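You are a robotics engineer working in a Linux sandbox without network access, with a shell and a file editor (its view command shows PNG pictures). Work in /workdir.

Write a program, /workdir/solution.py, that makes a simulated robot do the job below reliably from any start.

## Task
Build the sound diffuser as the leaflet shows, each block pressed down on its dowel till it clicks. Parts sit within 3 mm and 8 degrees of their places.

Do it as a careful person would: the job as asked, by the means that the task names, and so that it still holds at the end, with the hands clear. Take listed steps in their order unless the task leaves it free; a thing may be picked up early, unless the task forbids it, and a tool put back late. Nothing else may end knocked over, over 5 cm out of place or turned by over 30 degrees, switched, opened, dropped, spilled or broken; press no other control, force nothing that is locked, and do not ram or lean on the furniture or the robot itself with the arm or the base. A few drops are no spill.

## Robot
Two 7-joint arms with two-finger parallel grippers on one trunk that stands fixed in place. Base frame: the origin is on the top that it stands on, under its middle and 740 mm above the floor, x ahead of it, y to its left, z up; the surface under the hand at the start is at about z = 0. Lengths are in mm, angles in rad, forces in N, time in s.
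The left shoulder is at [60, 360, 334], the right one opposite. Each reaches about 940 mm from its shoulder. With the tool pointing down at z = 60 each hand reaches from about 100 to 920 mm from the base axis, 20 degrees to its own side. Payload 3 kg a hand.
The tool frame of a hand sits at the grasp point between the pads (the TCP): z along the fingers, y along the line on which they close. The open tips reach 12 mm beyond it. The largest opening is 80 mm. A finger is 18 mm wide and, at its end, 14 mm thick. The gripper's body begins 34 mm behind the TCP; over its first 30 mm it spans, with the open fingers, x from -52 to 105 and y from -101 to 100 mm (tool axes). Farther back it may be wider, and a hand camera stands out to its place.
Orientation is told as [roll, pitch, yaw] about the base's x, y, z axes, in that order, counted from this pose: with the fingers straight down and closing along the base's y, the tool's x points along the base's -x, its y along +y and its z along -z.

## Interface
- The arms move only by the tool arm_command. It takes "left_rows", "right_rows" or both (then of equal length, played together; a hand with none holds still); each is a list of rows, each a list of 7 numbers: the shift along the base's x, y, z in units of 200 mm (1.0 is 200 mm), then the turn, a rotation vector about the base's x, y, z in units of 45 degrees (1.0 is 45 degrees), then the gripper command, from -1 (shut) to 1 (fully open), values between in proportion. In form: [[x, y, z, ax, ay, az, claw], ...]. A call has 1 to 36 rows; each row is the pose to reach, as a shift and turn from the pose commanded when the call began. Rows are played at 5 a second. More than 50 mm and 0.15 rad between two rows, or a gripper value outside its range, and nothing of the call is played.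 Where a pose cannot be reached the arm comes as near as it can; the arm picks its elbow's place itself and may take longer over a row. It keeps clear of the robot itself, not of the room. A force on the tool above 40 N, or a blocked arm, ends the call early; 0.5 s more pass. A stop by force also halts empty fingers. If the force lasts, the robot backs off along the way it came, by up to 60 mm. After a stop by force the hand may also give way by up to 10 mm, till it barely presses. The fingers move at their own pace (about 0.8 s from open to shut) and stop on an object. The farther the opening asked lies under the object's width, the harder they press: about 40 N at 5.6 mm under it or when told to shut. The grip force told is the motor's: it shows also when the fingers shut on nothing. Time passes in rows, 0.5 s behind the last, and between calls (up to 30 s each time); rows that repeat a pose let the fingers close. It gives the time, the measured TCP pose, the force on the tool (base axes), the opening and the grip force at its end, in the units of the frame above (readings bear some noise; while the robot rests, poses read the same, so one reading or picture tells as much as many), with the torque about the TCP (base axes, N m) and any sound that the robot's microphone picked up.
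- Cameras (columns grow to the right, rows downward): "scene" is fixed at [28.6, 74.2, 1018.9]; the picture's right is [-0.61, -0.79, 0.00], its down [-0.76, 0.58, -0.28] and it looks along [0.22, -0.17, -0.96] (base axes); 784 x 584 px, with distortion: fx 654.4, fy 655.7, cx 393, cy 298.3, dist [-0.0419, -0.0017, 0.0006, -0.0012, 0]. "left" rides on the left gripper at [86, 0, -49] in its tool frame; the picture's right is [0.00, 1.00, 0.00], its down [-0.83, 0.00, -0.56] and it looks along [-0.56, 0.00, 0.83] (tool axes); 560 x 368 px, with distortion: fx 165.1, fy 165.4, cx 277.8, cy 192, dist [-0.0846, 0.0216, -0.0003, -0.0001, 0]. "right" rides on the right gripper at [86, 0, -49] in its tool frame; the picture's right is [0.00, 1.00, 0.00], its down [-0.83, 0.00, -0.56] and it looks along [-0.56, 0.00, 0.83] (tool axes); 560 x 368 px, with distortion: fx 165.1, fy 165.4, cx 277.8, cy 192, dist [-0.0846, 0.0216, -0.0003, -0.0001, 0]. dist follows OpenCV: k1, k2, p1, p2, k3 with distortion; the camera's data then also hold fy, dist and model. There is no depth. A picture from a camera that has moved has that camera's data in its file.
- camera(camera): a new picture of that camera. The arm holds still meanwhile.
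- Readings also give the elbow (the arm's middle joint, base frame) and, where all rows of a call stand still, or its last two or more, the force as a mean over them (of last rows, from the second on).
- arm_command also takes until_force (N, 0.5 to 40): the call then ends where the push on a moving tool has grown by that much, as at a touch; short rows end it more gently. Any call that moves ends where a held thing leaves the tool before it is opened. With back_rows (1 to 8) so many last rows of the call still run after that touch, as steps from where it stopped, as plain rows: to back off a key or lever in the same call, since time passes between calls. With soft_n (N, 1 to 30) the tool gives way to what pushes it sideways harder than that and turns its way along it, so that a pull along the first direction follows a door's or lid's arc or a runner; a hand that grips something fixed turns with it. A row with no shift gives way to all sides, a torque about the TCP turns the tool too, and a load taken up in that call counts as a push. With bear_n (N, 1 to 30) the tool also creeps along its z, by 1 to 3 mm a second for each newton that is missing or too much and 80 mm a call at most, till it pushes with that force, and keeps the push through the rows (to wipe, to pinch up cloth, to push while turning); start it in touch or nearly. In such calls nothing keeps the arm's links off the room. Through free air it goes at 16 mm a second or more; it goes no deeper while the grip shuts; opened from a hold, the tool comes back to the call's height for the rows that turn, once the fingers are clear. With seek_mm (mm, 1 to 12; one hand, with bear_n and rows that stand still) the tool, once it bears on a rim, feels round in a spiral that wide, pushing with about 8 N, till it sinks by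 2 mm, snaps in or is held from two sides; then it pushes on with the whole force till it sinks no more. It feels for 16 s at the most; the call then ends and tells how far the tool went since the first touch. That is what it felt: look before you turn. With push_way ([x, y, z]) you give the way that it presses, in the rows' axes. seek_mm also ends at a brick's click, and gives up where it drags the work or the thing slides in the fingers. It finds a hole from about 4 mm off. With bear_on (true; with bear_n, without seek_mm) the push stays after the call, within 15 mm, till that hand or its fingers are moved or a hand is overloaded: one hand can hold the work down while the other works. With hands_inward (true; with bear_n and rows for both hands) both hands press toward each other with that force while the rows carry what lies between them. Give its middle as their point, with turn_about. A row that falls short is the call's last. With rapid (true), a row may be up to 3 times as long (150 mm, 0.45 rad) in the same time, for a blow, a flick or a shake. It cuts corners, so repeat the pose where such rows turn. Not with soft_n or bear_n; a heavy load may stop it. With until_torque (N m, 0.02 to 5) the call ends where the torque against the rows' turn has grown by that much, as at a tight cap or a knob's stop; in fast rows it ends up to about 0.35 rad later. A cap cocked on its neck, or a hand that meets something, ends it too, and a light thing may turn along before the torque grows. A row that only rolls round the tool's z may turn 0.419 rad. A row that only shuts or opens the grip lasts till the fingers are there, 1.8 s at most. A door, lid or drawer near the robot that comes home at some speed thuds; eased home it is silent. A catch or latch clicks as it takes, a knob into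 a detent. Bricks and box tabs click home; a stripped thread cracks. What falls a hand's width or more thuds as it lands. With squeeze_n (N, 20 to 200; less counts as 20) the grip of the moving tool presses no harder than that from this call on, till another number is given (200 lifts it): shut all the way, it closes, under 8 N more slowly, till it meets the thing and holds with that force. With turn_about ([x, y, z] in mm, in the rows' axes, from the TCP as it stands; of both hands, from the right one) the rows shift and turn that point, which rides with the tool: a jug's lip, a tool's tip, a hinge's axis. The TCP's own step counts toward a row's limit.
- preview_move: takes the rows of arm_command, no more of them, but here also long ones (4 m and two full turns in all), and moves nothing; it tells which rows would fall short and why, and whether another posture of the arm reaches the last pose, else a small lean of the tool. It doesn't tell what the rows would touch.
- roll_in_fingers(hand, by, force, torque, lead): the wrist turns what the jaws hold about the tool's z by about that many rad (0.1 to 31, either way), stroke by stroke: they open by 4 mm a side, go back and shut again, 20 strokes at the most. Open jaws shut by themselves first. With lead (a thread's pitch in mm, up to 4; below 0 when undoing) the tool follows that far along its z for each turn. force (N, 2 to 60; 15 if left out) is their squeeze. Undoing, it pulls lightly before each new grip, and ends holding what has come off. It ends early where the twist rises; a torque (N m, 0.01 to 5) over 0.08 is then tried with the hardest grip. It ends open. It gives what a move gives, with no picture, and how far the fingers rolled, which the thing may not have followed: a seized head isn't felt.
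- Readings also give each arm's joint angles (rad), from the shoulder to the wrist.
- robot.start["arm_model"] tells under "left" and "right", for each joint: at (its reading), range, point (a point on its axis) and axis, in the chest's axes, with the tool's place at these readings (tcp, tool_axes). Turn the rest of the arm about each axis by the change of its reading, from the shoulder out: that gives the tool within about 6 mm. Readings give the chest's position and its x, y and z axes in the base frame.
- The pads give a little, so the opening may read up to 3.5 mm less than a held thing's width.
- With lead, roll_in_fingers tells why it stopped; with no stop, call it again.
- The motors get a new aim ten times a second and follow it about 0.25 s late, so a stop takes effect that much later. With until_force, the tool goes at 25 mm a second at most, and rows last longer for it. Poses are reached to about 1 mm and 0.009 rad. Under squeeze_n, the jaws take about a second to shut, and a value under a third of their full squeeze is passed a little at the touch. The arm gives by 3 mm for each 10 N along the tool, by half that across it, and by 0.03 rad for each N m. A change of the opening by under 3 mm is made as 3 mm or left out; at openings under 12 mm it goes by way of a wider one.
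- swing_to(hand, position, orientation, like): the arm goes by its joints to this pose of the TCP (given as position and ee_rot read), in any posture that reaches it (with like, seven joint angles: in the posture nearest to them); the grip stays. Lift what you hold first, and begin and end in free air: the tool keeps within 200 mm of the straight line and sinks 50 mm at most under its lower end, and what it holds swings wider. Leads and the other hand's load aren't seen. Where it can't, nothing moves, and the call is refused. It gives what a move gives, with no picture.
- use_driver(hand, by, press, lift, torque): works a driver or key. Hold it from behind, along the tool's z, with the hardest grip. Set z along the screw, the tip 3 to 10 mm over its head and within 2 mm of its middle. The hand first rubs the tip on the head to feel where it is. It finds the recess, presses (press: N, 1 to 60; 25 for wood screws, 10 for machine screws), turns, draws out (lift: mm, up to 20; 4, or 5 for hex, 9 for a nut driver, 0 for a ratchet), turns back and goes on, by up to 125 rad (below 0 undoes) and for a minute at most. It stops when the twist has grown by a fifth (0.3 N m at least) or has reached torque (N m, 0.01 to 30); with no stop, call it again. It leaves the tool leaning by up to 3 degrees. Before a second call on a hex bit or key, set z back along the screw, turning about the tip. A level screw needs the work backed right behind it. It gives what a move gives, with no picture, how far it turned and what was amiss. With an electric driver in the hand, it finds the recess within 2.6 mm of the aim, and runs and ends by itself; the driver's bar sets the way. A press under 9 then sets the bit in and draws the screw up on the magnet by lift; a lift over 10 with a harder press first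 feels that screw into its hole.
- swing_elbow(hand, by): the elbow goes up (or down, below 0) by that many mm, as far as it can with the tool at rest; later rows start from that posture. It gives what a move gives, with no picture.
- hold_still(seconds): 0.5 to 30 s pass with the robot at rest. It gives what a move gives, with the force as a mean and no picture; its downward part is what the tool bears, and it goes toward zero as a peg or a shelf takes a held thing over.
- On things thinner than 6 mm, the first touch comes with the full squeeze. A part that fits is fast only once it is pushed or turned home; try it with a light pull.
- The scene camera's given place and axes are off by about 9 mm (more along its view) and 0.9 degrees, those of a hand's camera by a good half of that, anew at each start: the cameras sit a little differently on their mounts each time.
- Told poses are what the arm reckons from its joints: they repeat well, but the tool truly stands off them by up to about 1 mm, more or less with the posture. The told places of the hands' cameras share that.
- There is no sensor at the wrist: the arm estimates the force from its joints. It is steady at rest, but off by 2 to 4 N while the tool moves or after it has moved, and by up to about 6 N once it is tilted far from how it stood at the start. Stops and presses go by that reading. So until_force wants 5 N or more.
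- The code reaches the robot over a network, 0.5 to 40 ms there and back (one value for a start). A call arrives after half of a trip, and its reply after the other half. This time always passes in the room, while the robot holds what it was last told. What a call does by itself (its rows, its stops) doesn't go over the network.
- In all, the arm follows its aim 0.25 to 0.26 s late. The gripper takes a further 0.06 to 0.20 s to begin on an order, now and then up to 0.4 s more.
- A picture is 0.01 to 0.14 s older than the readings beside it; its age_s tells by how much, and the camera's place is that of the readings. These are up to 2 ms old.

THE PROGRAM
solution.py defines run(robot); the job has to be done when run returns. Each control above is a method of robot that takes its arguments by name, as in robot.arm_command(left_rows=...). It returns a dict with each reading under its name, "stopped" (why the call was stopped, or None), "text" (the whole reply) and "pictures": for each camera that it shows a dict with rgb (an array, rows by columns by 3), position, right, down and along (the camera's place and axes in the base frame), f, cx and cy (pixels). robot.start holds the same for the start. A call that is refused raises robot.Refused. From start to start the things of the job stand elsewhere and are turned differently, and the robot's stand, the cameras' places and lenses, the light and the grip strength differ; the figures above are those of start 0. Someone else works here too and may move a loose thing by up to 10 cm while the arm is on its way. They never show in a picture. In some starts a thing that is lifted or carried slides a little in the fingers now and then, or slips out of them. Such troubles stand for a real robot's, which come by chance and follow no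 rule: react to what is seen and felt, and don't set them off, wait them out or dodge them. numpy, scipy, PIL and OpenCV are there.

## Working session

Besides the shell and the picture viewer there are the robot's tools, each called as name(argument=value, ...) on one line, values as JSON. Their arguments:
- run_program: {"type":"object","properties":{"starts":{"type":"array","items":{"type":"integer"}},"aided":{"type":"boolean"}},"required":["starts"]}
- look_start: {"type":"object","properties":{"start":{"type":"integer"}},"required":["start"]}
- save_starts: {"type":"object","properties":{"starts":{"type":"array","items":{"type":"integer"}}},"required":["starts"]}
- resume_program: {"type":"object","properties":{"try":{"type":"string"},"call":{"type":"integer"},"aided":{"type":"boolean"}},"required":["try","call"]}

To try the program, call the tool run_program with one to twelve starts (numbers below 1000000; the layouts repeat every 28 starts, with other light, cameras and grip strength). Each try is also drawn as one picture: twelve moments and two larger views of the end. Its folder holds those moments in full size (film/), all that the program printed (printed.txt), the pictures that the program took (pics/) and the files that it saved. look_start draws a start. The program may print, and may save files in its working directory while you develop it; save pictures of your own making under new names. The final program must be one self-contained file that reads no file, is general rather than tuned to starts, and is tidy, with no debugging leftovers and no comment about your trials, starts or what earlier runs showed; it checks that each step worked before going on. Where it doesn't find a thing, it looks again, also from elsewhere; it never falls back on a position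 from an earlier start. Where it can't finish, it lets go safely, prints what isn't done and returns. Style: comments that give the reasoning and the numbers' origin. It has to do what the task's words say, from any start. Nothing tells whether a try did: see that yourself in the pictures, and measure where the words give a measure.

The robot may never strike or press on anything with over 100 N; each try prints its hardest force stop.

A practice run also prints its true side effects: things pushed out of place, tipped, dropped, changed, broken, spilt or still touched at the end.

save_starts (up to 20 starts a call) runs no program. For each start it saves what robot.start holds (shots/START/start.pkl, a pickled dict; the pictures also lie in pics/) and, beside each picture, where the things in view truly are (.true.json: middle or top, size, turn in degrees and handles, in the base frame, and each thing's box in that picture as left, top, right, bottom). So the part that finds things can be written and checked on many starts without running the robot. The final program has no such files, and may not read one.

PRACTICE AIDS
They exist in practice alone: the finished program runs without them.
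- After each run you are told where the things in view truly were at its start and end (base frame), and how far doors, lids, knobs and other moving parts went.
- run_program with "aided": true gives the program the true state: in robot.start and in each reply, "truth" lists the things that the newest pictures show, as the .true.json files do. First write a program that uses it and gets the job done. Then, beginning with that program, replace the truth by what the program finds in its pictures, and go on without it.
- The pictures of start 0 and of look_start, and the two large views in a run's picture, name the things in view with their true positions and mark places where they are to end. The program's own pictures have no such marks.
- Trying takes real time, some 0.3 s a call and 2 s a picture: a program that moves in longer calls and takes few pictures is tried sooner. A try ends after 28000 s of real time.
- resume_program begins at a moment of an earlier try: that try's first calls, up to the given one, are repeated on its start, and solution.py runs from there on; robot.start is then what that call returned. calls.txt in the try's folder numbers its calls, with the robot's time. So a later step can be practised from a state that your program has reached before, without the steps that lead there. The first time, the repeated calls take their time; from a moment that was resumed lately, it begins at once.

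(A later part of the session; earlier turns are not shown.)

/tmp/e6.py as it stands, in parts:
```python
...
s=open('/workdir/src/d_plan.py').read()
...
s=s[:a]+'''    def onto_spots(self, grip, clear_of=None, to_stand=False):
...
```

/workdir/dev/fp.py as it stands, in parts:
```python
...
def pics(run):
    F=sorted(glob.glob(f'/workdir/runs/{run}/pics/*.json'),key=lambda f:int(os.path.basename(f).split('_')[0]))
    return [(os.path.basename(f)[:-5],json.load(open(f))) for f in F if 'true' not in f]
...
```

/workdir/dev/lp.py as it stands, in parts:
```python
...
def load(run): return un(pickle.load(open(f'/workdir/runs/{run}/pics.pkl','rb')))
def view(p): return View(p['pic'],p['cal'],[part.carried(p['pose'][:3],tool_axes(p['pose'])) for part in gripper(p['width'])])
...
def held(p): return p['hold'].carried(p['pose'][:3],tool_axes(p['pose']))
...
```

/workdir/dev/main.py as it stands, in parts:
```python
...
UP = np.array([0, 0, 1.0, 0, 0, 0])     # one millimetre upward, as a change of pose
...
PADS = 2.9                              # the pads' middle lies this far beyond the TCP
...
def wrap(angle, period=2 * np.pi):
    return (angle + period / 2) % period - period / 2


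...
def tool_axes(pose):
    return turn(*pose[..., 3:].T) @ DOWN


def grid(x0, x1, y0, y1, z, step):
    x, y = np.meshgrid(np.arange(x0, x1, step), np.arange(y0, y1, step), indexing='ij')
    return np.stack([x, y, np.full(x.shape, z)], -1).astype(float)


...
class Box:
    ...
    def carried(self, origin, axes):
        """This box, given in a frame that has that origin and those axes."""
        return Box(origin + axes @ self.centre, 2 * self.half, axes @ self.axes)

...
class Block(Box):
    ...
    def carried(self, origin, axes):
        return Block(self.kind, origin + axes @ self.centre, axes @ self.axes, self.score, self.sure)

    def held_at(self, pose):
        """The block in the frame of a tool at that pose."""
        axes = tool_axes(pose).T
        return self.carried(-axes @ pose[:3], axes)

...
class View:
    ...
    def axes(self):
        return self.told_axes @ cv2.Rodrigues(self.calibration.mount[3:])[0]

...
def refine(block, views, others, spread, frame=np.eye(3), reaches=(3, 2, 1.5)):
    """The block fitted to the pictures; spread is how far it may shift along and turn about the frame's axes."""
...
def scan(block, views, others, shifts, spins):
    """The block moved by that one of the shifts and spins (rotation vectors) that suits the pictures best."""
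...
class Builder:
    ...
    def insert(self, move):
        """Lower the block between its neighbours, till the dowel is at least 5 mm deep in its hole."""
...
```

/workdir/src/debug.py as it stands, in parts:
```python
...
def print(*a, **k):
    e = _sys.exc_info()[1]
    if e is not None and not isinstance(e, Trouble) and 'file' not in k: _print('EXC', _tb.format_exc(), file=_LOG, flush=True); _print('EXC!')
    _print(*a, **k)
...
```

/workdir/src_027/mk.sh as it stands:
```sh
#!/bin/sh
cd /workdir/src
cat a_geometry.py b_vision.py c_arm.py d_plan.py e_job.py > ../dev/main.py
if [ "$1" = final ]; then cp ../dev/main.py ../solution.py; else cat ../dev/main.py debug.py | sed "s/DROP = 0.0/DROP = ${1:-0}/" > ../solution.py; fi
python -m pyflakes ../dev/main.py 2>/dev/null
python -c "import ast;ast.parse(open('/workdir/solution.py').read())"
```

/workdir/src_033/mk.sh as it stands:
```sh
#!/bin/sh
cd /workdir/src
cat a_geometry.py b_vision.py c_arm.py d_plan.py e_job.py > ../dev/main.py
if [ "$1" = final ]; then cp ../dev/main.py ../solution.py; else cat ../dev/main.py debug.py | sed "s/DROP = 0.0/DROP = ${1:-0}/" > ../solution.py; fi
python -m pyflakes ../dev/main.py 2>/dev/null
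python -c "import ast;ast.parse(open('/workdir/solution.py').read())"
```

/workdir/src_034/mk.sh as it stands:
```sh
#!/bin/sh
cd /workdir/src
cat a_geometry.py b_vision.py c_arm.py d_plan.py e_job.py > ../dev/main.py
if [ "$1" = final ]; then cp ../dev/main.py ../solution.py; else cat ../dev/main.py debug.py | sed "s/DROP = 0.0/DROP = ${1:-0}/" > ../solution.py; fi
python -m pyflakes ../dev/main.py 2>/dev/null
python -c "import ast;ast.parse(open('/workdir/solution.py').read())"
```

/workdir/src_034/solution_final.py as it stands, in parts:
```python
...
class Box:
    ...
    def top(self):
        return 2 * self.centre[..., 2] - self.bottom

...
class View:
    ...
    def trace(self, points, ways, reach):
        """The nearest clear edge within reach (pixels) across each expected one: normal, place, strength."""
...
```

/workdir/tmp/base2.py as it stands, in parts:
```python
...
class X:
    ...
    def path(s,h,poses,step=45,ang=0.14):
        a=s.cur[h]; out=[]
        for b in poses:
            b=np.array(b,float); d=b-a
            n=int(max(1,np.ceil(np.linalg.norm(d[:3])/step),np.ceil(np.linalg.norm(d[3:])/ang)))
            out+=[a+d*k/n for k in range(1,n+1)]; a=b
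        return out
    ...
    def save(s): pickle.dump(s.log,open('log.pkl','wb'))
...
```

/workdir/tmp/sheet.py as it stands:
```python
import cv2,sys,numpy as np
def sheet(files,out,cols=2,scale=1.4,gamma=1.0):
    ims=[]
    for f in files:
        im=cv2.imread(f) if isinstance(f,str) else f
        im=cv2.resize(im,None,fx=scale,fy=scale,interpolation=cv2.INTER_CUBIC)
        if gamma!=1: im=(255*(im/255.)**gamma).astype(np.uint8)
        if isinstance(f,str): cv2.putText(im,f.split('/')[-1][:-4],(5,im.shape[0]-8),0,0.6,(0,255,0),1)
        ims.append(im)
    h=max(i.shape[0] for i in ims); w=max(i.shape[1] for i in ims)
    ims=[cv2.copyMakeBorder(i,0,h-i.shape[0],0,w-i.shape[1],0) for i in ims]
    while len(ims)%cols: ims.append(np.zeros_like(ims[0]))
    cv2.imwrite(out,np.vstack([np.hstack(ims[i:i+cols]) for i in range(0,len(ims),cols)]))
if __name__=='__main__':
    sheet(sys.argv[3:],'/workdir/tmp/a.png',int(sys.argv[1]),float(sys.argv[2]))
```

```bash
cd /workdir && cat > dev/fh.py <<'EOF'
import sys,time,glob; sys.path.insert(0,'/workdir/dev')
from lp import *
import main as M
pitch=lambda h: np.degrees(wrap(np.arctan2(*h.axes[[0,2],int(np.abs(h.axes[1]).argmin())]),np.pi/2))
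runs=[f.split('/')[-2] for f in sorted(glob.glob('/workdir/runs/0[23]*/pics.pkl'))][::-1][int(sys.argv[1])::2]
n=same=0; t0=time.time()
for run in runs:
    if time.time()-t0>100: break
    try: P=load(run)
    except Exception as e: continue
    for k,p in enumerate(P[:-1]):
        if p['by']!='check_hold' or p['hold'] is None: continue
        nx=P[k+1]['hold']
        if nx is None or nx.kind!=p['hold'].kind or np.linalg.norm(nx.centre-p['hold'].centre)<2.5: continue
        block,v,pose=held(p),view(p),p['pose']; axes=tool_axes(pose)
        stayed = refine(block, [v], [], (1.5, 0.7, 1.5, 0.003, 0.015, 0.003), axes)
        closing, pads = axes[:, 1], pose[:3] + PADS * axes[:, 2]
        shifts = grid(-4.5, 5, -15, 5, 0, 1.5).reshape(-1, 3) @ [np.cross(closing, UP[:3]), UP[:3], closing]
        S=[]
        for spin in Rotation.from_rotvec(np.outer(np.arange(-3, 4) * 0.1, closing)).as_matrix():
            sw = block.carried(pads - spin @ pads, spin)
            S.append(refine(scan(sw, [v], [], shifts, np.outer([-0.033, 0, 0.033], closing)), [v], [], (2, 0.7, 2, 0.003, 0.04, 0.003), axes))
        old=max(S,key=lambda s:s.score); new=max(S,key=lambda s:s.score-Rotation.from_matrix(s.axes@block.axes.T).magnitude()/4)
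        old,new=[s if s.score>stayed.score+0.08 else stayed for s in (old,new)]
        n+=1
        if np.linalg.norm(old.centre-new.centre)<0.8: same+=1; continue
        f=lambda s:'%.2f %s %.0f'%(s.score,s.held_at(pose).centre.round(1),pitch(s.held_at(pose)))
        later=P[k+2]['hold'] if k+2<len(P) else None
        print(run,k,p['hold'].kind,'tilt %.1f'%pose[5],'stayed',f(stayed),'old',f(old),'new',f(new),'later',later and ('%s %.0f'%(later.centre.round(1),pitch(later))),flush=True)
print(n,same)
EOF
cd dev; export OMP_NUM_THREADS=1; (timeout 160 python fh.py 0 > /tmp/p1.txt 2>&1 &  timeout 160 python fh.py 1 > /tmp/p2.txt 2>&1; wait); cat /tmp/p1.txt /tmp/p2.txt
```

```text
12 12
023_start51 40 pale tilt -0.0 stayed 0.24 [-4.9 -0.2 11.5] -4 old 0.43 [-3.6 -0.6 14.1] -23 new 0.42 [-1.5 -0.1 10.8] -4 later [-11.6  -0.6  17.3] -45
023_start51 41 pale tilt -0.0 stayed 0.31 [-3.8 -0.6 14.1] -23 old 0.65 [-11.6  -0.6  17.3] -45 new 0.62 [-3.9 -0.3 14.6] -34 later None
8 6
```

```bash
cd /workdir && ./src/mk.sh final && mkdir -p src_039 && cp src/* src_039/ 2>/dev/null; cp solution.py src_039/solution_final.py; grep -c "trace.txt\|pickle" solution.py; awk 'length>120' solution.py | wc -l
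```

```text
0
0
```

run_program(starts=[95,96,97,98,99,100,101,102,103,104,112,117])

```text
start 95: the program ran to its end; ended at 1198 s after 708 calls; force stops 0; side effects: none; picture: runs/039_start95/film.png
truly, at the start (base frame, mm): diffuser backboard middle [242.0, 30.0, 17.0], turned -95.0 degrees; pale wooden block middle [207.0, 300.0, 17.0], turned -50.0 degrees; pale wooden block middle [210.0, -150.0, 17.0], turned -87.0 degrees; pale wooden block middle [36.0, 203.0, 13.0], turned 163.0 degrees; pale wooden block middle [210.0, -225.0, 17.0], turned -88.0 degrees; honey wooden block middle [210.0, -300.0, 29.0], turned -89.0 degrees; honey wooden block middle [224.0, 208.0, 23.0], turned -2.0 degrees; honey wooden block middle [285.0, -150.0, 29.0], turned -86.0 degrees; honey wooden block middle [285.0, 370.0, 29.0], turned -92.0 degrees; honey wooden block middle [285.0, 295.0, 29.0], turned -92.0 degrees; red wooden block middle [285.0, -225.0, 42.0], turned -86.0 degrees; red wooden block middle [285.0, 220.0, 42.0], turned -93.0 degrees; red wooden block middle [285.0, -300.0, 42.0], turned -89.0 degrees; red wooden block middle [360.0, -150.0, 42.0], turned -88.0 degrees; dark wooden block middle [360.0, 370.0, 54.0], turned -94.0 degrees; dark wooden block middle [360.0, -225.0, 54.0], turned -87.0 degrees
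truly, at the end (base frame, mm): diffuser backboard middle [241.0, 32.0, 17.0], turned -95.0 degrees; pale wooden block middle [190.0, 36.0, 33.0], turned -95.0 degrees; pale wooden block middle [261.0, -48.0, 33.0], turned -95.0 degrees; pale wooden block middle [236.0, 110.0, 33.0], turned 175.0 degrees; pale wooden block middle [307.0, 26.0, 33.0], turned -95.0 degrees; honey wooden block middle [187.0, -3.0, 45.0], turned -95.0 degrees; honey wooden block middle [314.0, 104.0, 45.0], turned 85.0 degrees; honey wooden block middle [268.0, 29.0, 45.0], turned -95.0 degrees; honey wooden block middle [194.0, 75.0, 45.0], turned -5.0 degrees; honey wooden block middle [300.0, -52.0, 45.0], turned -5.0 degrees; red wooden block middle [233.0, 71.0, 58.0], turned -5.0 degrees; red wooden block middle [223.0, -45.0, 58.0], turned 175.0 degrees; red wooden block middle [275.0, 107.0, 58.0], turned -5.0 degrees; red wooden block middle [304.0, -13.0, 58.0], turned -95.0 degrees; dark wooden block middle [184.0, -42.0, 70.0], turned -95.0 degrees; dark wooden block middle [265.0, -10.0, 70.0], turned -95.0 degrees
a honey block is no longer where it was; looking again
Done: every block has clicked onto its dowel.

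start 96: the program ran to its end; ended at 1518 s after 881 calls; force stops 0; side effects: none; picture: runs/039_start96/film.png
truly, at the start (base frame, mm): diffuser backboard middle [278.0, -51.0, 17.0], turned -91.0 degrees; pale wooden block middle [224.0, 277.0, 17.0], turned -90.0 degrees; pale wooden block middle [210.0, -250.0, 17.0], turned -87.0 degrees; pale wooden block middle [133.0, 218.0, 13.0], turned 108.0 degrees; pale wooden block middle [210.0, -325.0, 17.0], turned -88.0 degrees; honey wooden block middle [210.0, -400.0, 29.0], turned -89.0 degrees; honey wooden block middle [105.0, 109.0, 19.0], turned -82.0 degrees; honey wooden block middle [285.0, -250.0, 29.0], turned -86.0 degrees; honey wooden block middle [299.0, 277.0, 29.0], turned -92.0 degrees; honey wooden block middle [299.0, 202.0, 29.0], turned -92.0 degrees; red wooden block middle [285.0, -325.0, 42.0], turned -86.0 degrees; red wooden block middle [299.0, 127.0, 42.0], turned -94.0 degrees; red wooden block middle [285.0, -400.0, 42.0], turned -89.0 degrees; red wooden block middle [360.0, -250.0, 42.0], turned -88.0 degrees; dark wooden block middle [374.0, 276.0, 54.0], turned -94.0 degrees; dark wooden block middle [360.0, -325.0, 54.0], turned -87.0 degrees
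truly, at the end (base frame, mm): diffuser backboard middle [276.0, -52.0, 17.0], turned -90.0 degrees; pale wooden block middle [264.0, 26.0, 33.0], turned -180.0 degrees; pale wooden block middle [303.0, -130.0, 33.0], turned -90.0 degrees; pale wooden block middle [225.0, -52.0, 33.0], turned 90.0 degrees; pale wooden block middle [342.0, -52.0, 33.0], turned -90.0 degrees; honey wooden block middle [342.0, -130.0, 45.0], turned 180.0 degrees; honey wooden block middle [225.0, -91.0, 45.0], turned 90.0 degrees; honey wooden block middle [225.0, -13.0, 45.0], turned -89.0 degrees; honey wooden block middle [342.0, 26.0, 45.0], turned 0.0 degrees; honey wooden block middle [303.0, -52.0, 45.0], turned -90.0 degrees; red wooden block middle [342.0, -91.0, 58.0], turned 0.0 degrees; red wooden block middle [303.0, 26.0, 58.0], turned -90.0 degrees; red wooden block middle [264.0, -130.0, 58.0], turned 90.0 degrees; red wooden block middle [264.0, -13.0, 58.0], turned 180.0 degrees; dark wooden block middle [225.0, 26.0, 70.0], turned -90.0 degrees; dark wooden block middle [264.0, -52.0, 70.0], turned -89.0 degrees
a pale block is no longer where it was; looking again
Done: every block has clicked onto its dowel.

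start 97: the program ran to its end; ended at 1173 s after 667 calls; force stops 0; side effects: none; picture: runs/039_start97/film.png
truly, at the start (base frame, mm): diffuser backboard middle [258.0, 27.0, 17.0], turned -90.0 degrees; pale wooden block middle [228.0, 359.0, 17.0], turned -90.0 degrees; pale wooden block middle [210.0, -150.0, 17.0], turned -87.0 degrees; pale wooden block middle [214.0, 271.0, 17.0], turned 67.0 degrees; pale wooden block middle [210.0, -225.0, 17.0], turned -88.0 degrees; honey wooden block middle [210.0, -300.0, 29.0], turned -89.0 degrees; honey wooden block middle [285.0, -150.0, 29.0], turned -86.0 degrees; honey wooden block middle [285.0, 370.0, 29.0], turned -92.0 degrees; honey wooden block middle [285.0, 295.0, 29.0], turned -92.0 degrees; red wooden block middle [285.0, -225.0, 42.0], turned -86.0 degrees; red wooden block middle [285.0, 220.0, 42.0], turned -93.0 degrees; red wooden block middle [285.0, -300.0, 42.0], turned -89.0 degrees; red wooden block middle [360.0, -150.0, 42.0], turned -88.0 degrees; dark wooden block middle [360.0, 370.0, 54.0], turned -94.0 degrees; dark wooden block middle [360.0, -225.0, 54.0], turned -87.0 degrees; dark wooden block middle [360.0, 295.0, 54.0], turned -90.0 degrees
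truly, at the end (base frame, mm): diffuser backboard middle [258.0, 25.0, 17.0], turned -90.0 degrees; pale wooden block middle [207.0, 25.0, 33.0], turned -90.0 degrees; pale wooden block middle [285.0, -53.0, 33.0], turned -90.0 degrees; pale wooden block middle [246.0, 103.0, 33.0], turned 90.0 degrees; pale wooden block middle [324.0, 25.0, 33.0], turned -90.0 degrees; honey wooden block middle [324.0, -53.0, 45.0], turned -90.0 degrees; honey wooden block middle [207.0, -14.0, 45.0], turned 90.0 degrees; honey wooden block middle [285.0, 25.0, 45.0], turned 0.0 degrees; honey wooden block middle [324.0, 103.0, 45.0], turned -90.0 degrees; honey wooden block middle [207.0, 64.0, 45.0], turned 0.0 degrees; red wooden block middle [246.0, 64.0, 58.0], turned -90.0 degrees; red wooden block middle [246.0, -53.0, 58.0], turned 180.0 degrees; red wooden block middle [285.0, 103.0, 58.0], turned -90.0 degrees; red wooden block middle [324.0, -14.0, 58.0], turned -90.0 degrees; dark wooden block middle [246.0, 25.0, 70.0], turned 89.0 degrees; dark wooden block middle [285.0, -14.0, 70.0], turned -90.0 degrees
Done: every block has clicked onto its dowel.

start 98: the program ran to its end; ended at 1227 s after 698 calls; force stops 2, the hardest at 40 N; side effects: none; picture: runs/039_start98/film.png
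truly, at the start (base frame, mm): diffuser backboard middle [251.0, -60.0, 17.0], turned -93.0 degrees; pale wooden block middle [216.0, 136.0, 17.0], turned 141.0 degrees; pale wooden block middle [210.0, -250.0, 17.0], turned -87.0 degrees; pale wooden block middle [108.0, 109.0, 13.0], turned -136.0 degrees; pale wooden block middle [210.0, -325.0, 17.0], turned -88.0 degrees; honey wooden block middle [210.0, -400.0, 29.0], turned -89.0 degrees; honey wooden block middle [197.0, 205.0, 23.0], turned -3.0 degrees; honey wooden block middle [285.0, -250.0, 29.0], turned -86.0 degrees; honey wooden block middle [285.0, 270.0, 29.0], turned -92.0 degrees; honey wooden block middle [285.0, 195.0, 29.0], turned -92.0 degrees; red wooden block middle [285.0, -325.0, 42.0], turned -86.0 degrees; red wooden block middle [285.0, 120.0, 42.0], turned -93.0 degrees; red wooden block middle [285.0, -400.0, 42.0], turned -89.0 degrees; red wooden block middle [360.0, -250.0, 42.0], turned -88.0 degrees; dark wooden block middle [360.0, 270.0, 54.0], turned -94.0 degrees; dark wooden block middle [360.0, -325.0, 54.0], turned -87.0 degrees
truly, at the end (base frame, mm): diffuser backboard middle [247.0, -58.0, 17.0], turned -92.0 degrees; pale wooden block middle [238.0, 21.0, 33.0], turned 178.0 degrees; pale wooden block middle [272.0, -137.0, 33.0], turned -93.0 degrees; pale wooden block middle [196.0, -56.0, 33.0], turned 178.0 degrees; pale wooden block middle [313.0, -60.0, 33.0], turned -92.0 degrees; honey wooden block middle [195.0, -95.0, 45.0], turned -2.0 degrees; honey wooden block middle [316.0, 18.0, 45.0], turned -2.0 degrees; honey wooden block middle [311.0, -138.0, 45.0], turned -92.0 degrees; honey wooden block middle [198.0, -17.0, 45.0], turned -2.0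 degrees; honey wooden block middle [274.0, -59.0, 45.0], turned -92.0 degrees; red wooden block middle [277.0, 19.0, 58.0], turned -2.0 degrees; red wooden block middle [237.0, -18.0, 58.0], turned -93.0 degrees; red wooden block middle [312.0, -99.0, 58.0], turned -2.0 degrees; red wooden block middle [233.0, -135.0, 58.0], turned -92.0 degrees; dark wooden block middle [235.0, -57.0, 70.0], turned -92.0 degrees; dark wooden block middle [273.0, -98.0, 70.0], turned -92.0 degrees
Done: every block has clicked onto its dowel.

start 99: the program ran to its end; ended at 1321 s after 711 calls; force stops 0; side effects: none; picture: runs/039_start99/film.png
truly, at the start (base frame, mm): diffuser backboard middle [274.0, -65.0, 17.0], turned -90.0 degrees; pale wooden block middle [216.0, 213.0, 17.0], turned -73.0 degrees; pale wooden block middle [210.0, -250.0, 17.0], turned -87.0 degrees; pale wooden block middle [131.0, 167.0, 13.0], turned -171.0 degrees; pale wooden block middle [210.0, -325.0, 17.0], turned -88.0 degrees; honey wooden block middle [210.0, -400.0, 29.0], turned -89.0 degrees; honey wooden block middle [107.0, 85.0, 19.0], turned -127.0 degrees; honey wooden block middle [285.0, -250.0, 29.0], turned -86.0 degrees; honey wooden block middle [269.0, 268.0, 29.0], turned -80.0 degrees; honey wooden block middle [285.0, 195.0, 29.0], turned -80.0 degrees; red wooden block middle [285.0, -325.0, 42.0], turned -86.0 degrees; red wooden block middle [301.0, 122.0, 42.0], turned -81.0 degrees; red wooden block middle [285.0, -400.0, 42.0], turned -89.0 degrees; red wooden block middle [360.0, -250.0, 42.0], turned -88.0 degrees; dark wooden block middle [343.0, 284.0, 54.0], turned -82.0 degrees; dark wooden block middle [360.0, -325.0, 54.0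], turned -87.0 degrees
truly, at the end (base frame, mm): diffuser backboard middle [275.0, -65.0, 17.0], turned -90.0 degrees; pale wooden block middle [263.0, 13.0, 33.0], turned -180.0 degrees; pale wooden block middle [302.0, -143.0, 33.0], turned -90.0 degrees; pale wooden block middle [224.0, -65.0, 33.0], turned 180.0 degrees; pale wooden block middle [341.0, -65.0, 33.0], turned 0.0 degrees; honey wooden block middle [302.0, -65.0, 45.0], turned -180.0 degrees; honey wooden block middle [224.0, -104.0, 45.0], turned 90.0 degrees; honey wooden block middle [341.0, -143.0, 45.0], turned -90.0 degrees; honey wooden block middle [341.0, 13.0, 45.0], turned 0.0 degrees; honey wooden block middle [224.0, -26.0, 45.0], turned -90.0 degrees; red wooden block middle [263.0, -26.0, 58.0], turned -90.0 degrees; red wooden block middle [302.0, 13.0, 58.0], turned -90.0 degrees; red wooden block middle [263.0, -143.0, 58.0], turned 0.0 degrees; red wooden block middle [341.0, -104.0, 58.0], turned -90.0 degrees; dark wooden block middle [263.0, -65.0, 70.0], turned -90.0 degrees; dark wooden block middle [302.0, -104.0, 70.0], turned -90.0 degrees
Done: every block has clicked onto its dowel.

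start 100: the program ran to its end; ended at 1601 s after 870 calls; force stops 0; side effects: none; picture: runs/039_start100/film.png
truly, at the start (base frame, mm): diffuser backboard middle [251.0, -52.0, 17.0], turned -92.0 degrees; pale wooden block middle [210.0, 270.0, 17.0], turned -90.0 degrees; pale wooden block middle [210.0, -250.0, 17.0], turned -87.0 degrees; pale wooden block middle [129.0, 212.0, 13.0], turned 179.0 degrees; pale wooden block middle [210.0, -325.0, 17.0], turned -88.0 degrees; honey wooden block middle [210.0, -400.0, 29.0], turned -89.0 degrees; honey wooden block middle [61.0, 103.0, 19.0], turned -23.0 degrees; honey wooden block middle [285.0, -250.0, 29.0], turned -86.0 degrees; honey wooden block middle [285.0, 270.0, 29.0], turned -92.0 degrees; honey wooden block middle [285.0, 195.0, 29.0], turned -92.0 degrees; red wooden block middle [285.0, -325.0, 42.0], turned -86.0 degrees; red wooden block middle [285.0, 120.0, 42.0], turned -93.0 degrees; red wooden block middle [285.0, -400.0, 42.0], turned -89.0 degrees; red wooden block middle [360.0, -250.0, 42.0], turned -88.0 degrees; dark wooden block middle [360.0, 270.0, 54.0], turned -94.0 degrees; dark wooden block middle [360.0, -325.0, 54.0], turned -87.0 degrees
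truly, at the end (base frame, mm): diffuser backboard middle [250.0, -53.0, 17.0], turned -92.0 degrees; pale wooden block middle [199.0, -51.0, 33.0], turned -92.0 degrees; pale wooden block middle [275.0, -131.0, 33.0], turned -92.0 degrees; pale wooden block middle [241.0, 26.0, 33.0], turned 178.0 degrees; pale wooden block middle [316.0, -55.0, 33.0], turned -2.0 degrees; honey wooden block middle [198.0, -90.0, 45.0], turned -2.0 degrees; honey wooden block middle [319.0, 23.0, 45.0], turned -2.0 degrees; honey wooden block middle [314.0, -133.0, 45.0], turned -92.0 degrees; honey wooden block middle [201.0, -12.0, 45.0], turned -92.0 degrees; honey wooden block middle [277.0, -53.0, 45.0], turned -92.0 degrees; red wooden block middle [236.0, -130.0, 58.0], turned -2.0 degrees; red wooden block middle [240.0, -13.0, 58.0], turned -92.0 degrees; red wooden block middle [280.0, 24.0, 58.0], turned -92.0 degrees; red wooden block middle [315.0, -94.0, 58.0], turned -92.0 degrees; dark wooden block middle [202.0, 27.0, 70.0], turned -92.0 degrees; dark wooden block middle [276.0, -92.0, 70.0], turned -92.0 degrees
a dark block is no longer where it was; looking again
no dark block can be taken; looking again
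Done: every block has clicked onto its dowel.

start 101: the program ran to its end; ended at 1335 s after 768 calls; force stops 1, the hardest at 40 N; side effects: none; picture: runs/039_start101/film.png
truly, at the start (base frame, mm): diffuser backboard middle [267.0, -58.0, 17.0], turned -91.0 degrees; pale wooden block middle [225.0, 175.0, 17.0], turned -180.0 degrees; pale wooden block middle [210.0, -250.0, 17.0], turned -87.0 degrees; pale wooden block middle [130.0, 237.0, 13.0], turned 157.0 degrees; pale wooden block middle [210.0, -325.0, 17.0], turned -88.0 degrees; honey wooden block middle [210.0, -400.0, 29.0], turned -89.0 degrees; honey wooden block middle [117.0, 136.0, 19.0], turned 66.0 degrees; honey wooden block middle [285.0, -250.0, 29.0], turned -86.0 degrees; honey wooden block middle [285.0, 270.0, 29.0], turned -92.0 degrees; honey wooden block middle [285.0, 195.0, 29.0], turned -92.0 degrees; red wooden block middle [285.0, -325.0, 42.0], turned -86.0 degrees; red wooden block middle [285.0, 120.0, 42.0], turned -93.0 degrees; red wooden block middle [285.0, -400.0, 42.0], turned -89.0 degrees; red wooden block middle [360.0, -250.0, 42.0], turned -88.0 degrees; dark wooden block middle [360.0, 270.0, 54.0], turned -94.0 degrees; dark wooden block middle [360.0, -325.0, 54.0], turned -87.0 degrees
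truly, at the end (base frame, mm): diffuser backboard middle [264.0, -58.0, 17.0], turned -91.0 degrees; pale wooden block middle [254.0, 21.0, 33.0], turned -91.0 degrees; pale wooden block middle [289.0, -136.0, 33.0], turned -92.0 degrees; pale wooden block middle [213.0, -56.0, 33.0], turned 179.0 degrees; pale wooden block middle [330.0, -59.0, 33.0], turned -91.0 degrees; honey wooden block middle [212.0, -95.0, 45.0], turned -2.0 degrees; honey wooden block middle [332.0, 19.0, 45.0], turned 89.0 degrees; honey wooden block middle [328.0, -137.0, 45.0], turned -91.0 degrees; honey wooden block middle [214.0, -17.0, 45.0], turned -91.0 degrees; honey wooden block middle [291.0, -58.0, 45.0], turned -92.0 degrees; red wooden block middle [253.0, -18.0, 58.0], turned -1.0 degrees; red wooden block middle [293.0, 20.0, 58.0], turned -92.0 degrees; red wooden block middle [250.0, -135.0, 58.0], turned -2.0 degrees; red wooden block middle [329.0, -98.0, 58.0], turned -91.0 degrees; dark wooden block middle [215.0, 22.0, 70.0], turned -91.0 degrees; dark wooden block middle [290.0, -97.0, 70.0], turned -91.0 degrees
a block slipped out of the fingers; looking again
Done: every block has clicked onto its dowel.

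start 102: the program ran to its end; ended at 1560 s after 895 calls; force stops 1, the hardest at 40 N; side effects: none; picture: runs/039_start102/film.png
truly, at the start (base frame, mm): diffuser backboard middle [263.0, -57.0, 17.0], turned -90.0 degrees; pale wooden block middle [210.0, 270.0, 17.0], turned -90.0 degrees; pale wooden block middle [210.0, -250.0, 17.0], turned -87.0 degrees; pale wooden block middle [193.0, 178.0, 17.0], turned 177.0 degrees; pale wooden block middle [210.0, -325.0, 17.0], turned -88.0 degrees; honey wooden block middle [210.0, -400.0, 29.0], turned -89.0 degrees; honey wooden block middle [115.0, 136.0, 19.0], turned -91.0 degrees; honey wooden block middle [285.0, -250.0, 29.0], turned -86.0 degrees; honey wooden block middle [285.0, 270.0, 29.0], turned -92.0 degrees; honey wooden block middle [285.0, 195.0, 29.0], turned -92.0 degrees; red wooden block middle [285.0, -325.0, 42.0], turned -86.0 degrees; red wooden block middle [285.0, 120.0, 42.0], turned -93.0 degrees; red wooden block middle [285.0, -400.0, 42.0], turned -89.0 degrees; red wooden block middle [360.0, -250.0, 42.0], turned -88.0 degrees; dark wooden block middle [360.0, 270.0, 54.0], turned -94.0 degrees; dark wooden block middle [360.0, -325.0, 54.0], turned -87.0 degrees
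truly, at the end (base frame, mm): diffuser backboard middle [263.0, -58.0, 17.0], turned -90.0 degrees; pale wooden block middle [212.0, -58.0, 33.0], turned -91.0 degrees; pale wooden block middle [289.0, -136.0, 33.0], turned -90.0 degrees; pale wooden block middle [251.0, 20.0, 33.0], turned 89.0 degrees; pale wooden block middle [329.0, -58.0, 33.0], turned -90.0 degrees; honey wooden block middle [211.0, -97.0, 45.0], turned 0.0 degrees; honey wooden block middle [329.0, 20.0, 45.0], turned 0.0 degrees; honey wooden block middle [328.0, -136.0, 45.0], turned -90.0 degrees; honey wooden block middle [212.0, -19.0, 45.0], turned -90.0 degrees; honey wooden block middle [290.0, -58.0, 45.0], turned -90.0 degrees; red wooden block middle [250.0, -136.0, 58.0], turned -90.0 degrees; red wooden block middle [290.0, 20.0, 58.0], turned -90.0 degrees; red wooden block middle [251.0, -19.0, 58.0], turned 180.0 degrees; red wooden block middle [328.0, -97.0, 58.0], turned -90.0 degrees; dark wooden block middle [289.0, -97.0, 70.0], turned -91.0 degrees; dark wooden block middle [251.0, -58.0, 70.0], turned -90.0 degrees
a block slipped out of the fingers; looking again
a block slipped out of the fingers; looking again
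Done: every block has clicked onto its dowel.

start 103: the program ran to its end; ended at 1327 s after 760 calls; force stops 0; side effects: none; picture: runs/039_start103/film.png
truly, at the start (base frame, mm): diffuser backboard middle [252.0, -17.0, 17.0], turned -95.0 degrees; pale wooden block middle [210.0, 320.0, 17.0], turned -90.0 degrees; pale wooden block middle [210.0, -200.0, 17.0], turned -87.0 degrees; pale wooden block middle [120.0, 214.0, 13.0], turned -150.0 degrees; pale wooden block middle [210.0, -275.0, 17.0], turned -88.0 degrees; honey wooden block middle [210.0, -350.0, 29.0], turned -89.0 degrees; honey wooden block middle [93.0, 142.0, 19.0], turned -92.0 degrees; honey wooden block middle [285.0, -200.0, 29.0], turned -86.0 degrees; honey wooden block middle [285.0, 320.0, 29.0], turned -92.0 degrees; honey wooden block middle [285.0, 245.0, 29.0], turned -92.0 degrees; red wooden block middle [285.0, -275.0, 42.0], turned -86.0 degrees; red wooden block middle [285.0, 170.0, 42.0], turned -93.0 degrees; red wooden block middle [285.0, -350.0, 42.0], turned -89.0 degrees; red wooden block middle [360.0, -200.0, 42.0], turned -88.0 degrees; dark wooden block middle [360.0, 320.0, 54.0], turned -94.0 degrees; dark wooden block middle [360.0, -275.0, 54.0], turned -87.0 degrees
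truly, at the end (base frame, mm): diffuser backboard middle [251.0, -17.0, 17.0], turned -95.0 degrees; pale wooden block middle [317.0, -23.0, 33.0], turned 175.0 degrees; pale wooden block middle [271.0, -97.0, 33.0], turned -95.0 degrees; pale wooden block middle [246.0, 61.0, 33.0], turned 175.0 degrees; pale wooden block middle [201.0, -13.0, 33.0], turned -95.0 degrees; honey wooden block middle [197.0, -52.0, 45.0], turned -5.0 degrees; honey wooden block middle [204.0, 26.0, 45.0], turned 85.0 degrees; honey wooden block middle [310.0, -101.0, 45.0], turned -95.0 degrees; honey wooden block middle [324.0, 55.0, 45.0], turned 175.0 degrees; honey wooden block middle [278.0, -20.0, 45.0], turned -95.0 degrees; red wooden block middle [232.0, -94.0, 58.0], turned -5.0 degrees; red wooden block middle [243.0, 23.0, 58.0], turned -95.0 degrees; red wooden block middle [285.0, 58.0, 58.0], turned -5.0 degrees; red wooden block middle [314.0, -62.0, 58.0], turned -95.0 degrees; dark wooden block middle [194.0, -91.0, 70.0], turned -5.0 degrees; dark wooden block middle [239.0, -16.0, 70.0], turned -95.0 degrees
a red block is no longer where it was; looking again
Done: every block has clicked onto its dowel.

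start 104: the program ran to its end; ended at 1213 s after 702 calls; force stops 0; side effects: none; picture: runs/039_start104/film.png
truly, at the start (base frame, mm): diffuser backboard middle [278.0, -68.0, 17.0], turned -95.0 degrees; pale wooden block middle [140.0, 231.0, 13.0], turned 95.0 degrees; pale wooden block middle [210.0, -250.0, 17.0], turned -87.0 degrees; pale wooden block middle [141.0, 155.0, 13.0], turned -82.0 degrees; pale wooden block middle [210.0, -325.0, 17.0], turned -88.0 degrees; honey wooden block middle [210.0, -400.0, 29.0], turned -89.0 degrees; honey wooden block middle [201.0, 178.0, 23.0], turned -2.0 degrees; honey wooden block middle [285.0, -250.0, 29.0], turned -86.0 degrees; honey wooden block middle [285.0, 270.0, 29.0], turned -92.0 degrees; honey wooden block middle [285.0, 195.0, 29.0], turned -92.0 degrees; red wooden block middle [285.0, -325.0, 42.0], turned -86.0 degrees; red wooden block middle [285.0, 120.0, 42.0], turned -93.0 degrees; red wooden block middle [285.0, -400.0, 42.0], turned -89.0 degrees; red wooden block middle [360.0, -250.0, 42.0], turned -88.0 degrees; dark wooden block middle [360.0, 270.0, 54.0], turned -94.0 degrees; dark wooden block middle [360.0, -325.0, 54.0], turned -87.0 degrees
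truly, at the end (base frame, mm): diffuser backboard middle [278.0, -68.0, 17.0], turned -95.0 degrees; pale wooden block middle [344.0, -75.0, 33.0], turned 84.0 degrees; pale wooden block middle [298.0, -149.0, 33.0], turned -95.0 degrees; pale wooden block middle [228.0, -64.0, 33.0], turned -95.0 degrees; pale wooden block middle [274.0, 10.0, 33.0], turned -5.0 degrees; honey wooden block middle [224.0, -103.0, 45.0], turned -5.0 degrees; honey wooden block middle [351.0, 3.0, 45.0], turned -95.0 degrees; honey wooden block middle [337.0, -152.0, 45.0], turned -95.0 degrees; honey wooden block middle [231.0, -25.0, 45.0], turned -95.0 degrees; honey wooden block middle [305.0, -71.0, 45.0], turned -96.0 degrees; red wooden block middle [312.0, 7.0, 58.0], turned -5.0 degrees; red wooden block middle [340.0, -113.0, 58.0], turned 175.0 degrees; red wooden block middle [270.0, -28.0, 58.0], turned -6.0 degrees; red wooden block middle [259.0, -145.0, 58.0], turned -95.0 degrees; dark wooden block middle [235.0, 14.0, 70.0], turned -95.0 degrees; dark wooden block middle [302.0, -110.0, 70.0], turned -95.0 degrees
Done: every block has clicked onto its dowel.

start 112: the program ran to its end; ended at 1424 s after 800 calls; force stops 0; side effects: none; picture: runs/039_start112/film.png
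truly, at the start (base frame, mm): diffuser backboard middle [256.0, -70.0, 17.0], turned -92.0 degrees; pale wooden block middle [137.0, 233.0, 13.0], turned 128.0 degrees; pale wooden block middle [210.0, -250.0, 17.0], turned -87.0 degrees; pale wooden block middle [212.0, 146.0, 17.0], turned -82.0 degrees; pale wooden block middle [210.0, -325.0, 17.0], turned -88.0 degrees; honey wooden block middle [210.0, -400.0, 29.0], turned -89.0 degrees; honey wooden block middle [130.0, 98.0, 19.0], turned -147.0 degrees; honey wooden block middle [285.0, -250.0, 29.0], turned -86.0 degrees; honey wooden block middle [285.0, 270.0, 29.0], turned -92.0 degrees; honey wooden block middle [285.0, 195.0, 29.0], turned -92.0 degrees; red wooden block middle [285.0, -325.0, 42.0], turned -86.0 degrees; red wooden block middle [285.0, 120.0, 42.0], turned -93.0 degrees; red wooden block middle [285.0, -400.0, 42.0], turned -89.0 degrees; red wooden block middle [360.0, -250.0, 42.0], turned -88.0 degrees; dark wooden block middle [360.0, 270.0, 54.0], turned -94.0 degrees; dark wooden block middle [360.0, -325.0, 54.0], turned -87.0 degrees
truly, at the end (base frame, mm): diffuser backboard middle [256.0, -71.0, 17.0], turned -93.0 degrees; pale wooden block middle [322.0, -74.0, 33.0], turned 88.0 degrees; pale wooden block middle [279.0, -150.0, 33.0], turned -93.0 degrees; pale wooden block middle [248.0, 8.0, 33.0], turned -2.0 degrees; pale wooden block middle [205.0, -68.0, 33.0], turned -3.0 degrees; honey wooden block middle [203.0, -107.0, 45.0], turned 88.0 degrees; honey wooden block middle [207.0, -30.0, 45.0], turned 177.0 degrees; honey wooden block middle [318.0, -152.0, 45.0], turned -93.0 degrees; honey wooden block middle [325.0, 4.0, 45.0], turned -2.0 degrees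; honey wooden block middle [283.0, -72.0, 45.0], turned -93.0 degrees; red wooden block middle [246.0, -31.0, 58.0], turned -93.0 degrees; red wooden block middle [240.0, -148.0, 58.0], turned -93.0 degrees; red wooden block middle [287.0, 6.0, 58.0], turned -2.0 degrees; red wooden block middle [320.0, -113.0, 58.0], turned -93.0 degrees; dark wooden block middle [244.0, -70.0, 70.0], turned -93.0 degrees; dark wooden block middle [281.0, -111.0, 70.0], turned -93.0 degrees
a block slipped out of the fingers; looking again
a block slipped out of the fingers; looking again
a block slipped out of the fingers; looking again
it found no way there; nothing moved; looking again
Done: every block has clicked onto its dowel.

start 117: the program ran to its end; ended at 1442 s after 776 calls; force stops 0; side effects: none; picture: runs/039_start117/film.png
truly, at the start (base frame, mm): diffuser backboard middle [262.0, -62.0, 17.0], turned -90.0 degrees; pale wooden block middle [215.0, 194.0, 17.0], turned 75.0 degrees; pale wooden block middle [210.0, -250.0, 17.0], turned -87.0 degrees; pale wooden block middle [117.0, 190.0, 13.0], turned 117.0 degrees; pale wooden block middle [210.0, -325.0, 17.0], turned -88.0 degrees; honey wooden block middle [210.0, -400.0, 29.0], turned -89.0 degrees; honey wooden block middle [235.0, 104.0, 23.0], turned -6.0 degrees; honey wooden block middle [285.0, -250.0, 29.0], turned -86.0 degrees; honey wooden block middle [291.0, 270.0, 29.0], turned -92.0 degrees; honey wooden block middle [291.0, 195.0, 29.0], turned -92.0 degrees; red wooden block middle [285.0, -325.0, 42.0], turned -86.0 degrees; red wooden block middle [291.0, 120.0, 42.0], turned -94.0 degrees; red wooden block middle [285.0, -400.0, 42.0], turned -89.0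 degrees; red wooden block middle [360.0, -250.0, 42.0], turned -88.0 degrees; dark wooden block middle [366.0, 270.0, 54.0], turned -94.0 degrees; dark wooden block middle [360.0, -325.0, 54.0], turned -87.0 degrees
truly, at the end (base frame, mm): diffuser backboard middle [256.0, -66.0, 17.0], turned -89.0 degrees; pale wooden block middle [205.0, -67.0, 33.0], turned 93.0 degrees; pale wooden block middle [284.0, -143.0, 33.0], turned -88.0 degrees; pale wooden block middle [242.0, 12.0, 33.0], turned 91.0 degrees; pale wooden block middle [322.0, -65.0, 33.0], turned 2.0 degrees; honey wooden block middle [205.0, -106.0, 45.0], turned 91.0 degrees; honey wooden block middle [320.0, 13.0, 45.0], turned 92.0 degrees; honey wooden block middle [323.0, -143.0, 45.0], turned -88.0 degrees; honey wooden block middle [204.0, -28.0, 45.0], turned -89.0 degrees; honey wooden block middle [283.0, -65.0, 45.0], turned -90.0 degrees; red wooden block middle [243.0, -27.0, 58.0], turned 1.0 degrees; red wooden block middle [281.0, 13.0, 58.0], turned -89.0 degrees; red wooden block middle [245.0, -144.0, 58.0], turned 1.0 degrees; red wooden block middle [322.0, -104.0, 58.0], turned -89.0 degrees; dark wooden block middle [206.0, -145.0, 70.0], turned -89.0 degrees; dark wooden block middle [244.0, -66.0, 70.0], turned -89.0 degrees
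Done: every block has clicked onto its dowel.
```

```bash
cd /workdir && cmp solution.py src_039/solution_final.py && echo "solution is the tested build" && python -c "
from PIL import Image, ImageDraw
import glob,os,numpy as np
runs=sorted(glob.glob('runs/039_start*'),key=lambda r:int(r.split('start')[1]))
M=Image.new('RGB',(4*420,3*360))
for i,r in enumerate(runs):
    fs=sorted(glob.glob(r+'/pics/*.png'),key=lambda f:int(os.path.basename(f).split('_')[0]))
    im=Image.open(fs[-2]).convert('RGB').crop((190,20,370,175)).resize((420,360),Image.BICUBIC)
    im=Image.fromarray(np.uint8(255*(np.array(im)/255)**0.65)); ImageDraw.Draw(im).text((5,5),r.split('_')[1],fill=(255,255,0))
    M.paste(im,((i%4)*420,(i//4)*360))
M.save('/tmp/top.png')
M=Image.new('RGB',(4*420,3*300))
for i,r in enumerate(runs):
    M.paste(Image.open(r+'/film.png').crop((40,600,600,1000)).resize((420,300),Image.LANCZOS),((i%4)*420,(i//4)*300))
M.save('/tmp/end.png')
"; grep -n -i "start [0-9]\|trial\|debug\|open(\|pickle\|run 0" solution.py; head -30 solution.py
```

```text
solution is the tested build
"""Build the sound diffuser: press every block down on its dowel, as the leaflet shows.

The hand cameras survey the bench, calibrate themselves on the backboard, read the leaflet's plan and
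list the blocks. Then the blocks go on in the leaflet's steps, one move at a time. Each move is planned
anew from the list: straight onto a dowel where a hand can do that, otherwise to a free spot first (to
stand a block up, to take it better, or to get it out of the way). Whatever doesn't go as planned ends
in a new survey and a new plan.

Lengths are in mm and angles in rad, in the base frame. A pose is [x, y, z, yaw, roll, tilt].
"""
import contextlib
import itertools
from dataclasses import dataclass, field

import cv2
import numpy as np
from scipy import ndimage
from scipy.spatial.transform import Rotation

# The kit's dimensions, as measured on its parts. The leaflet's steps go from the lowest kind of block to the
# tallest, which is also the only order that leaves room for the fingers: the blocks stand just 1 mm apart.
HEIGHT = {'pale': 25.0, 'honey': 50.0, 'red': 75.0, 'dark': 100.0}
SIDE = 38.0
PITCH = 39.0
BOARD_SIZE = (195.0, 220.0)
BOARD_TOP = 20.0
DOWEL_TOP = 34.0
DOWEL_RIMS = ((4.0, DOWEL_TOP - 1.2), (2.8, DOWEL_TOP))    # radius and height of the chamfer's two edges
# The board's frame has its origin in the middle and x pointing away from the label, which pushes the
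# grid 7 mm off centre. Cells are counted as the leaflet draws them: row by row, from the far left.
```

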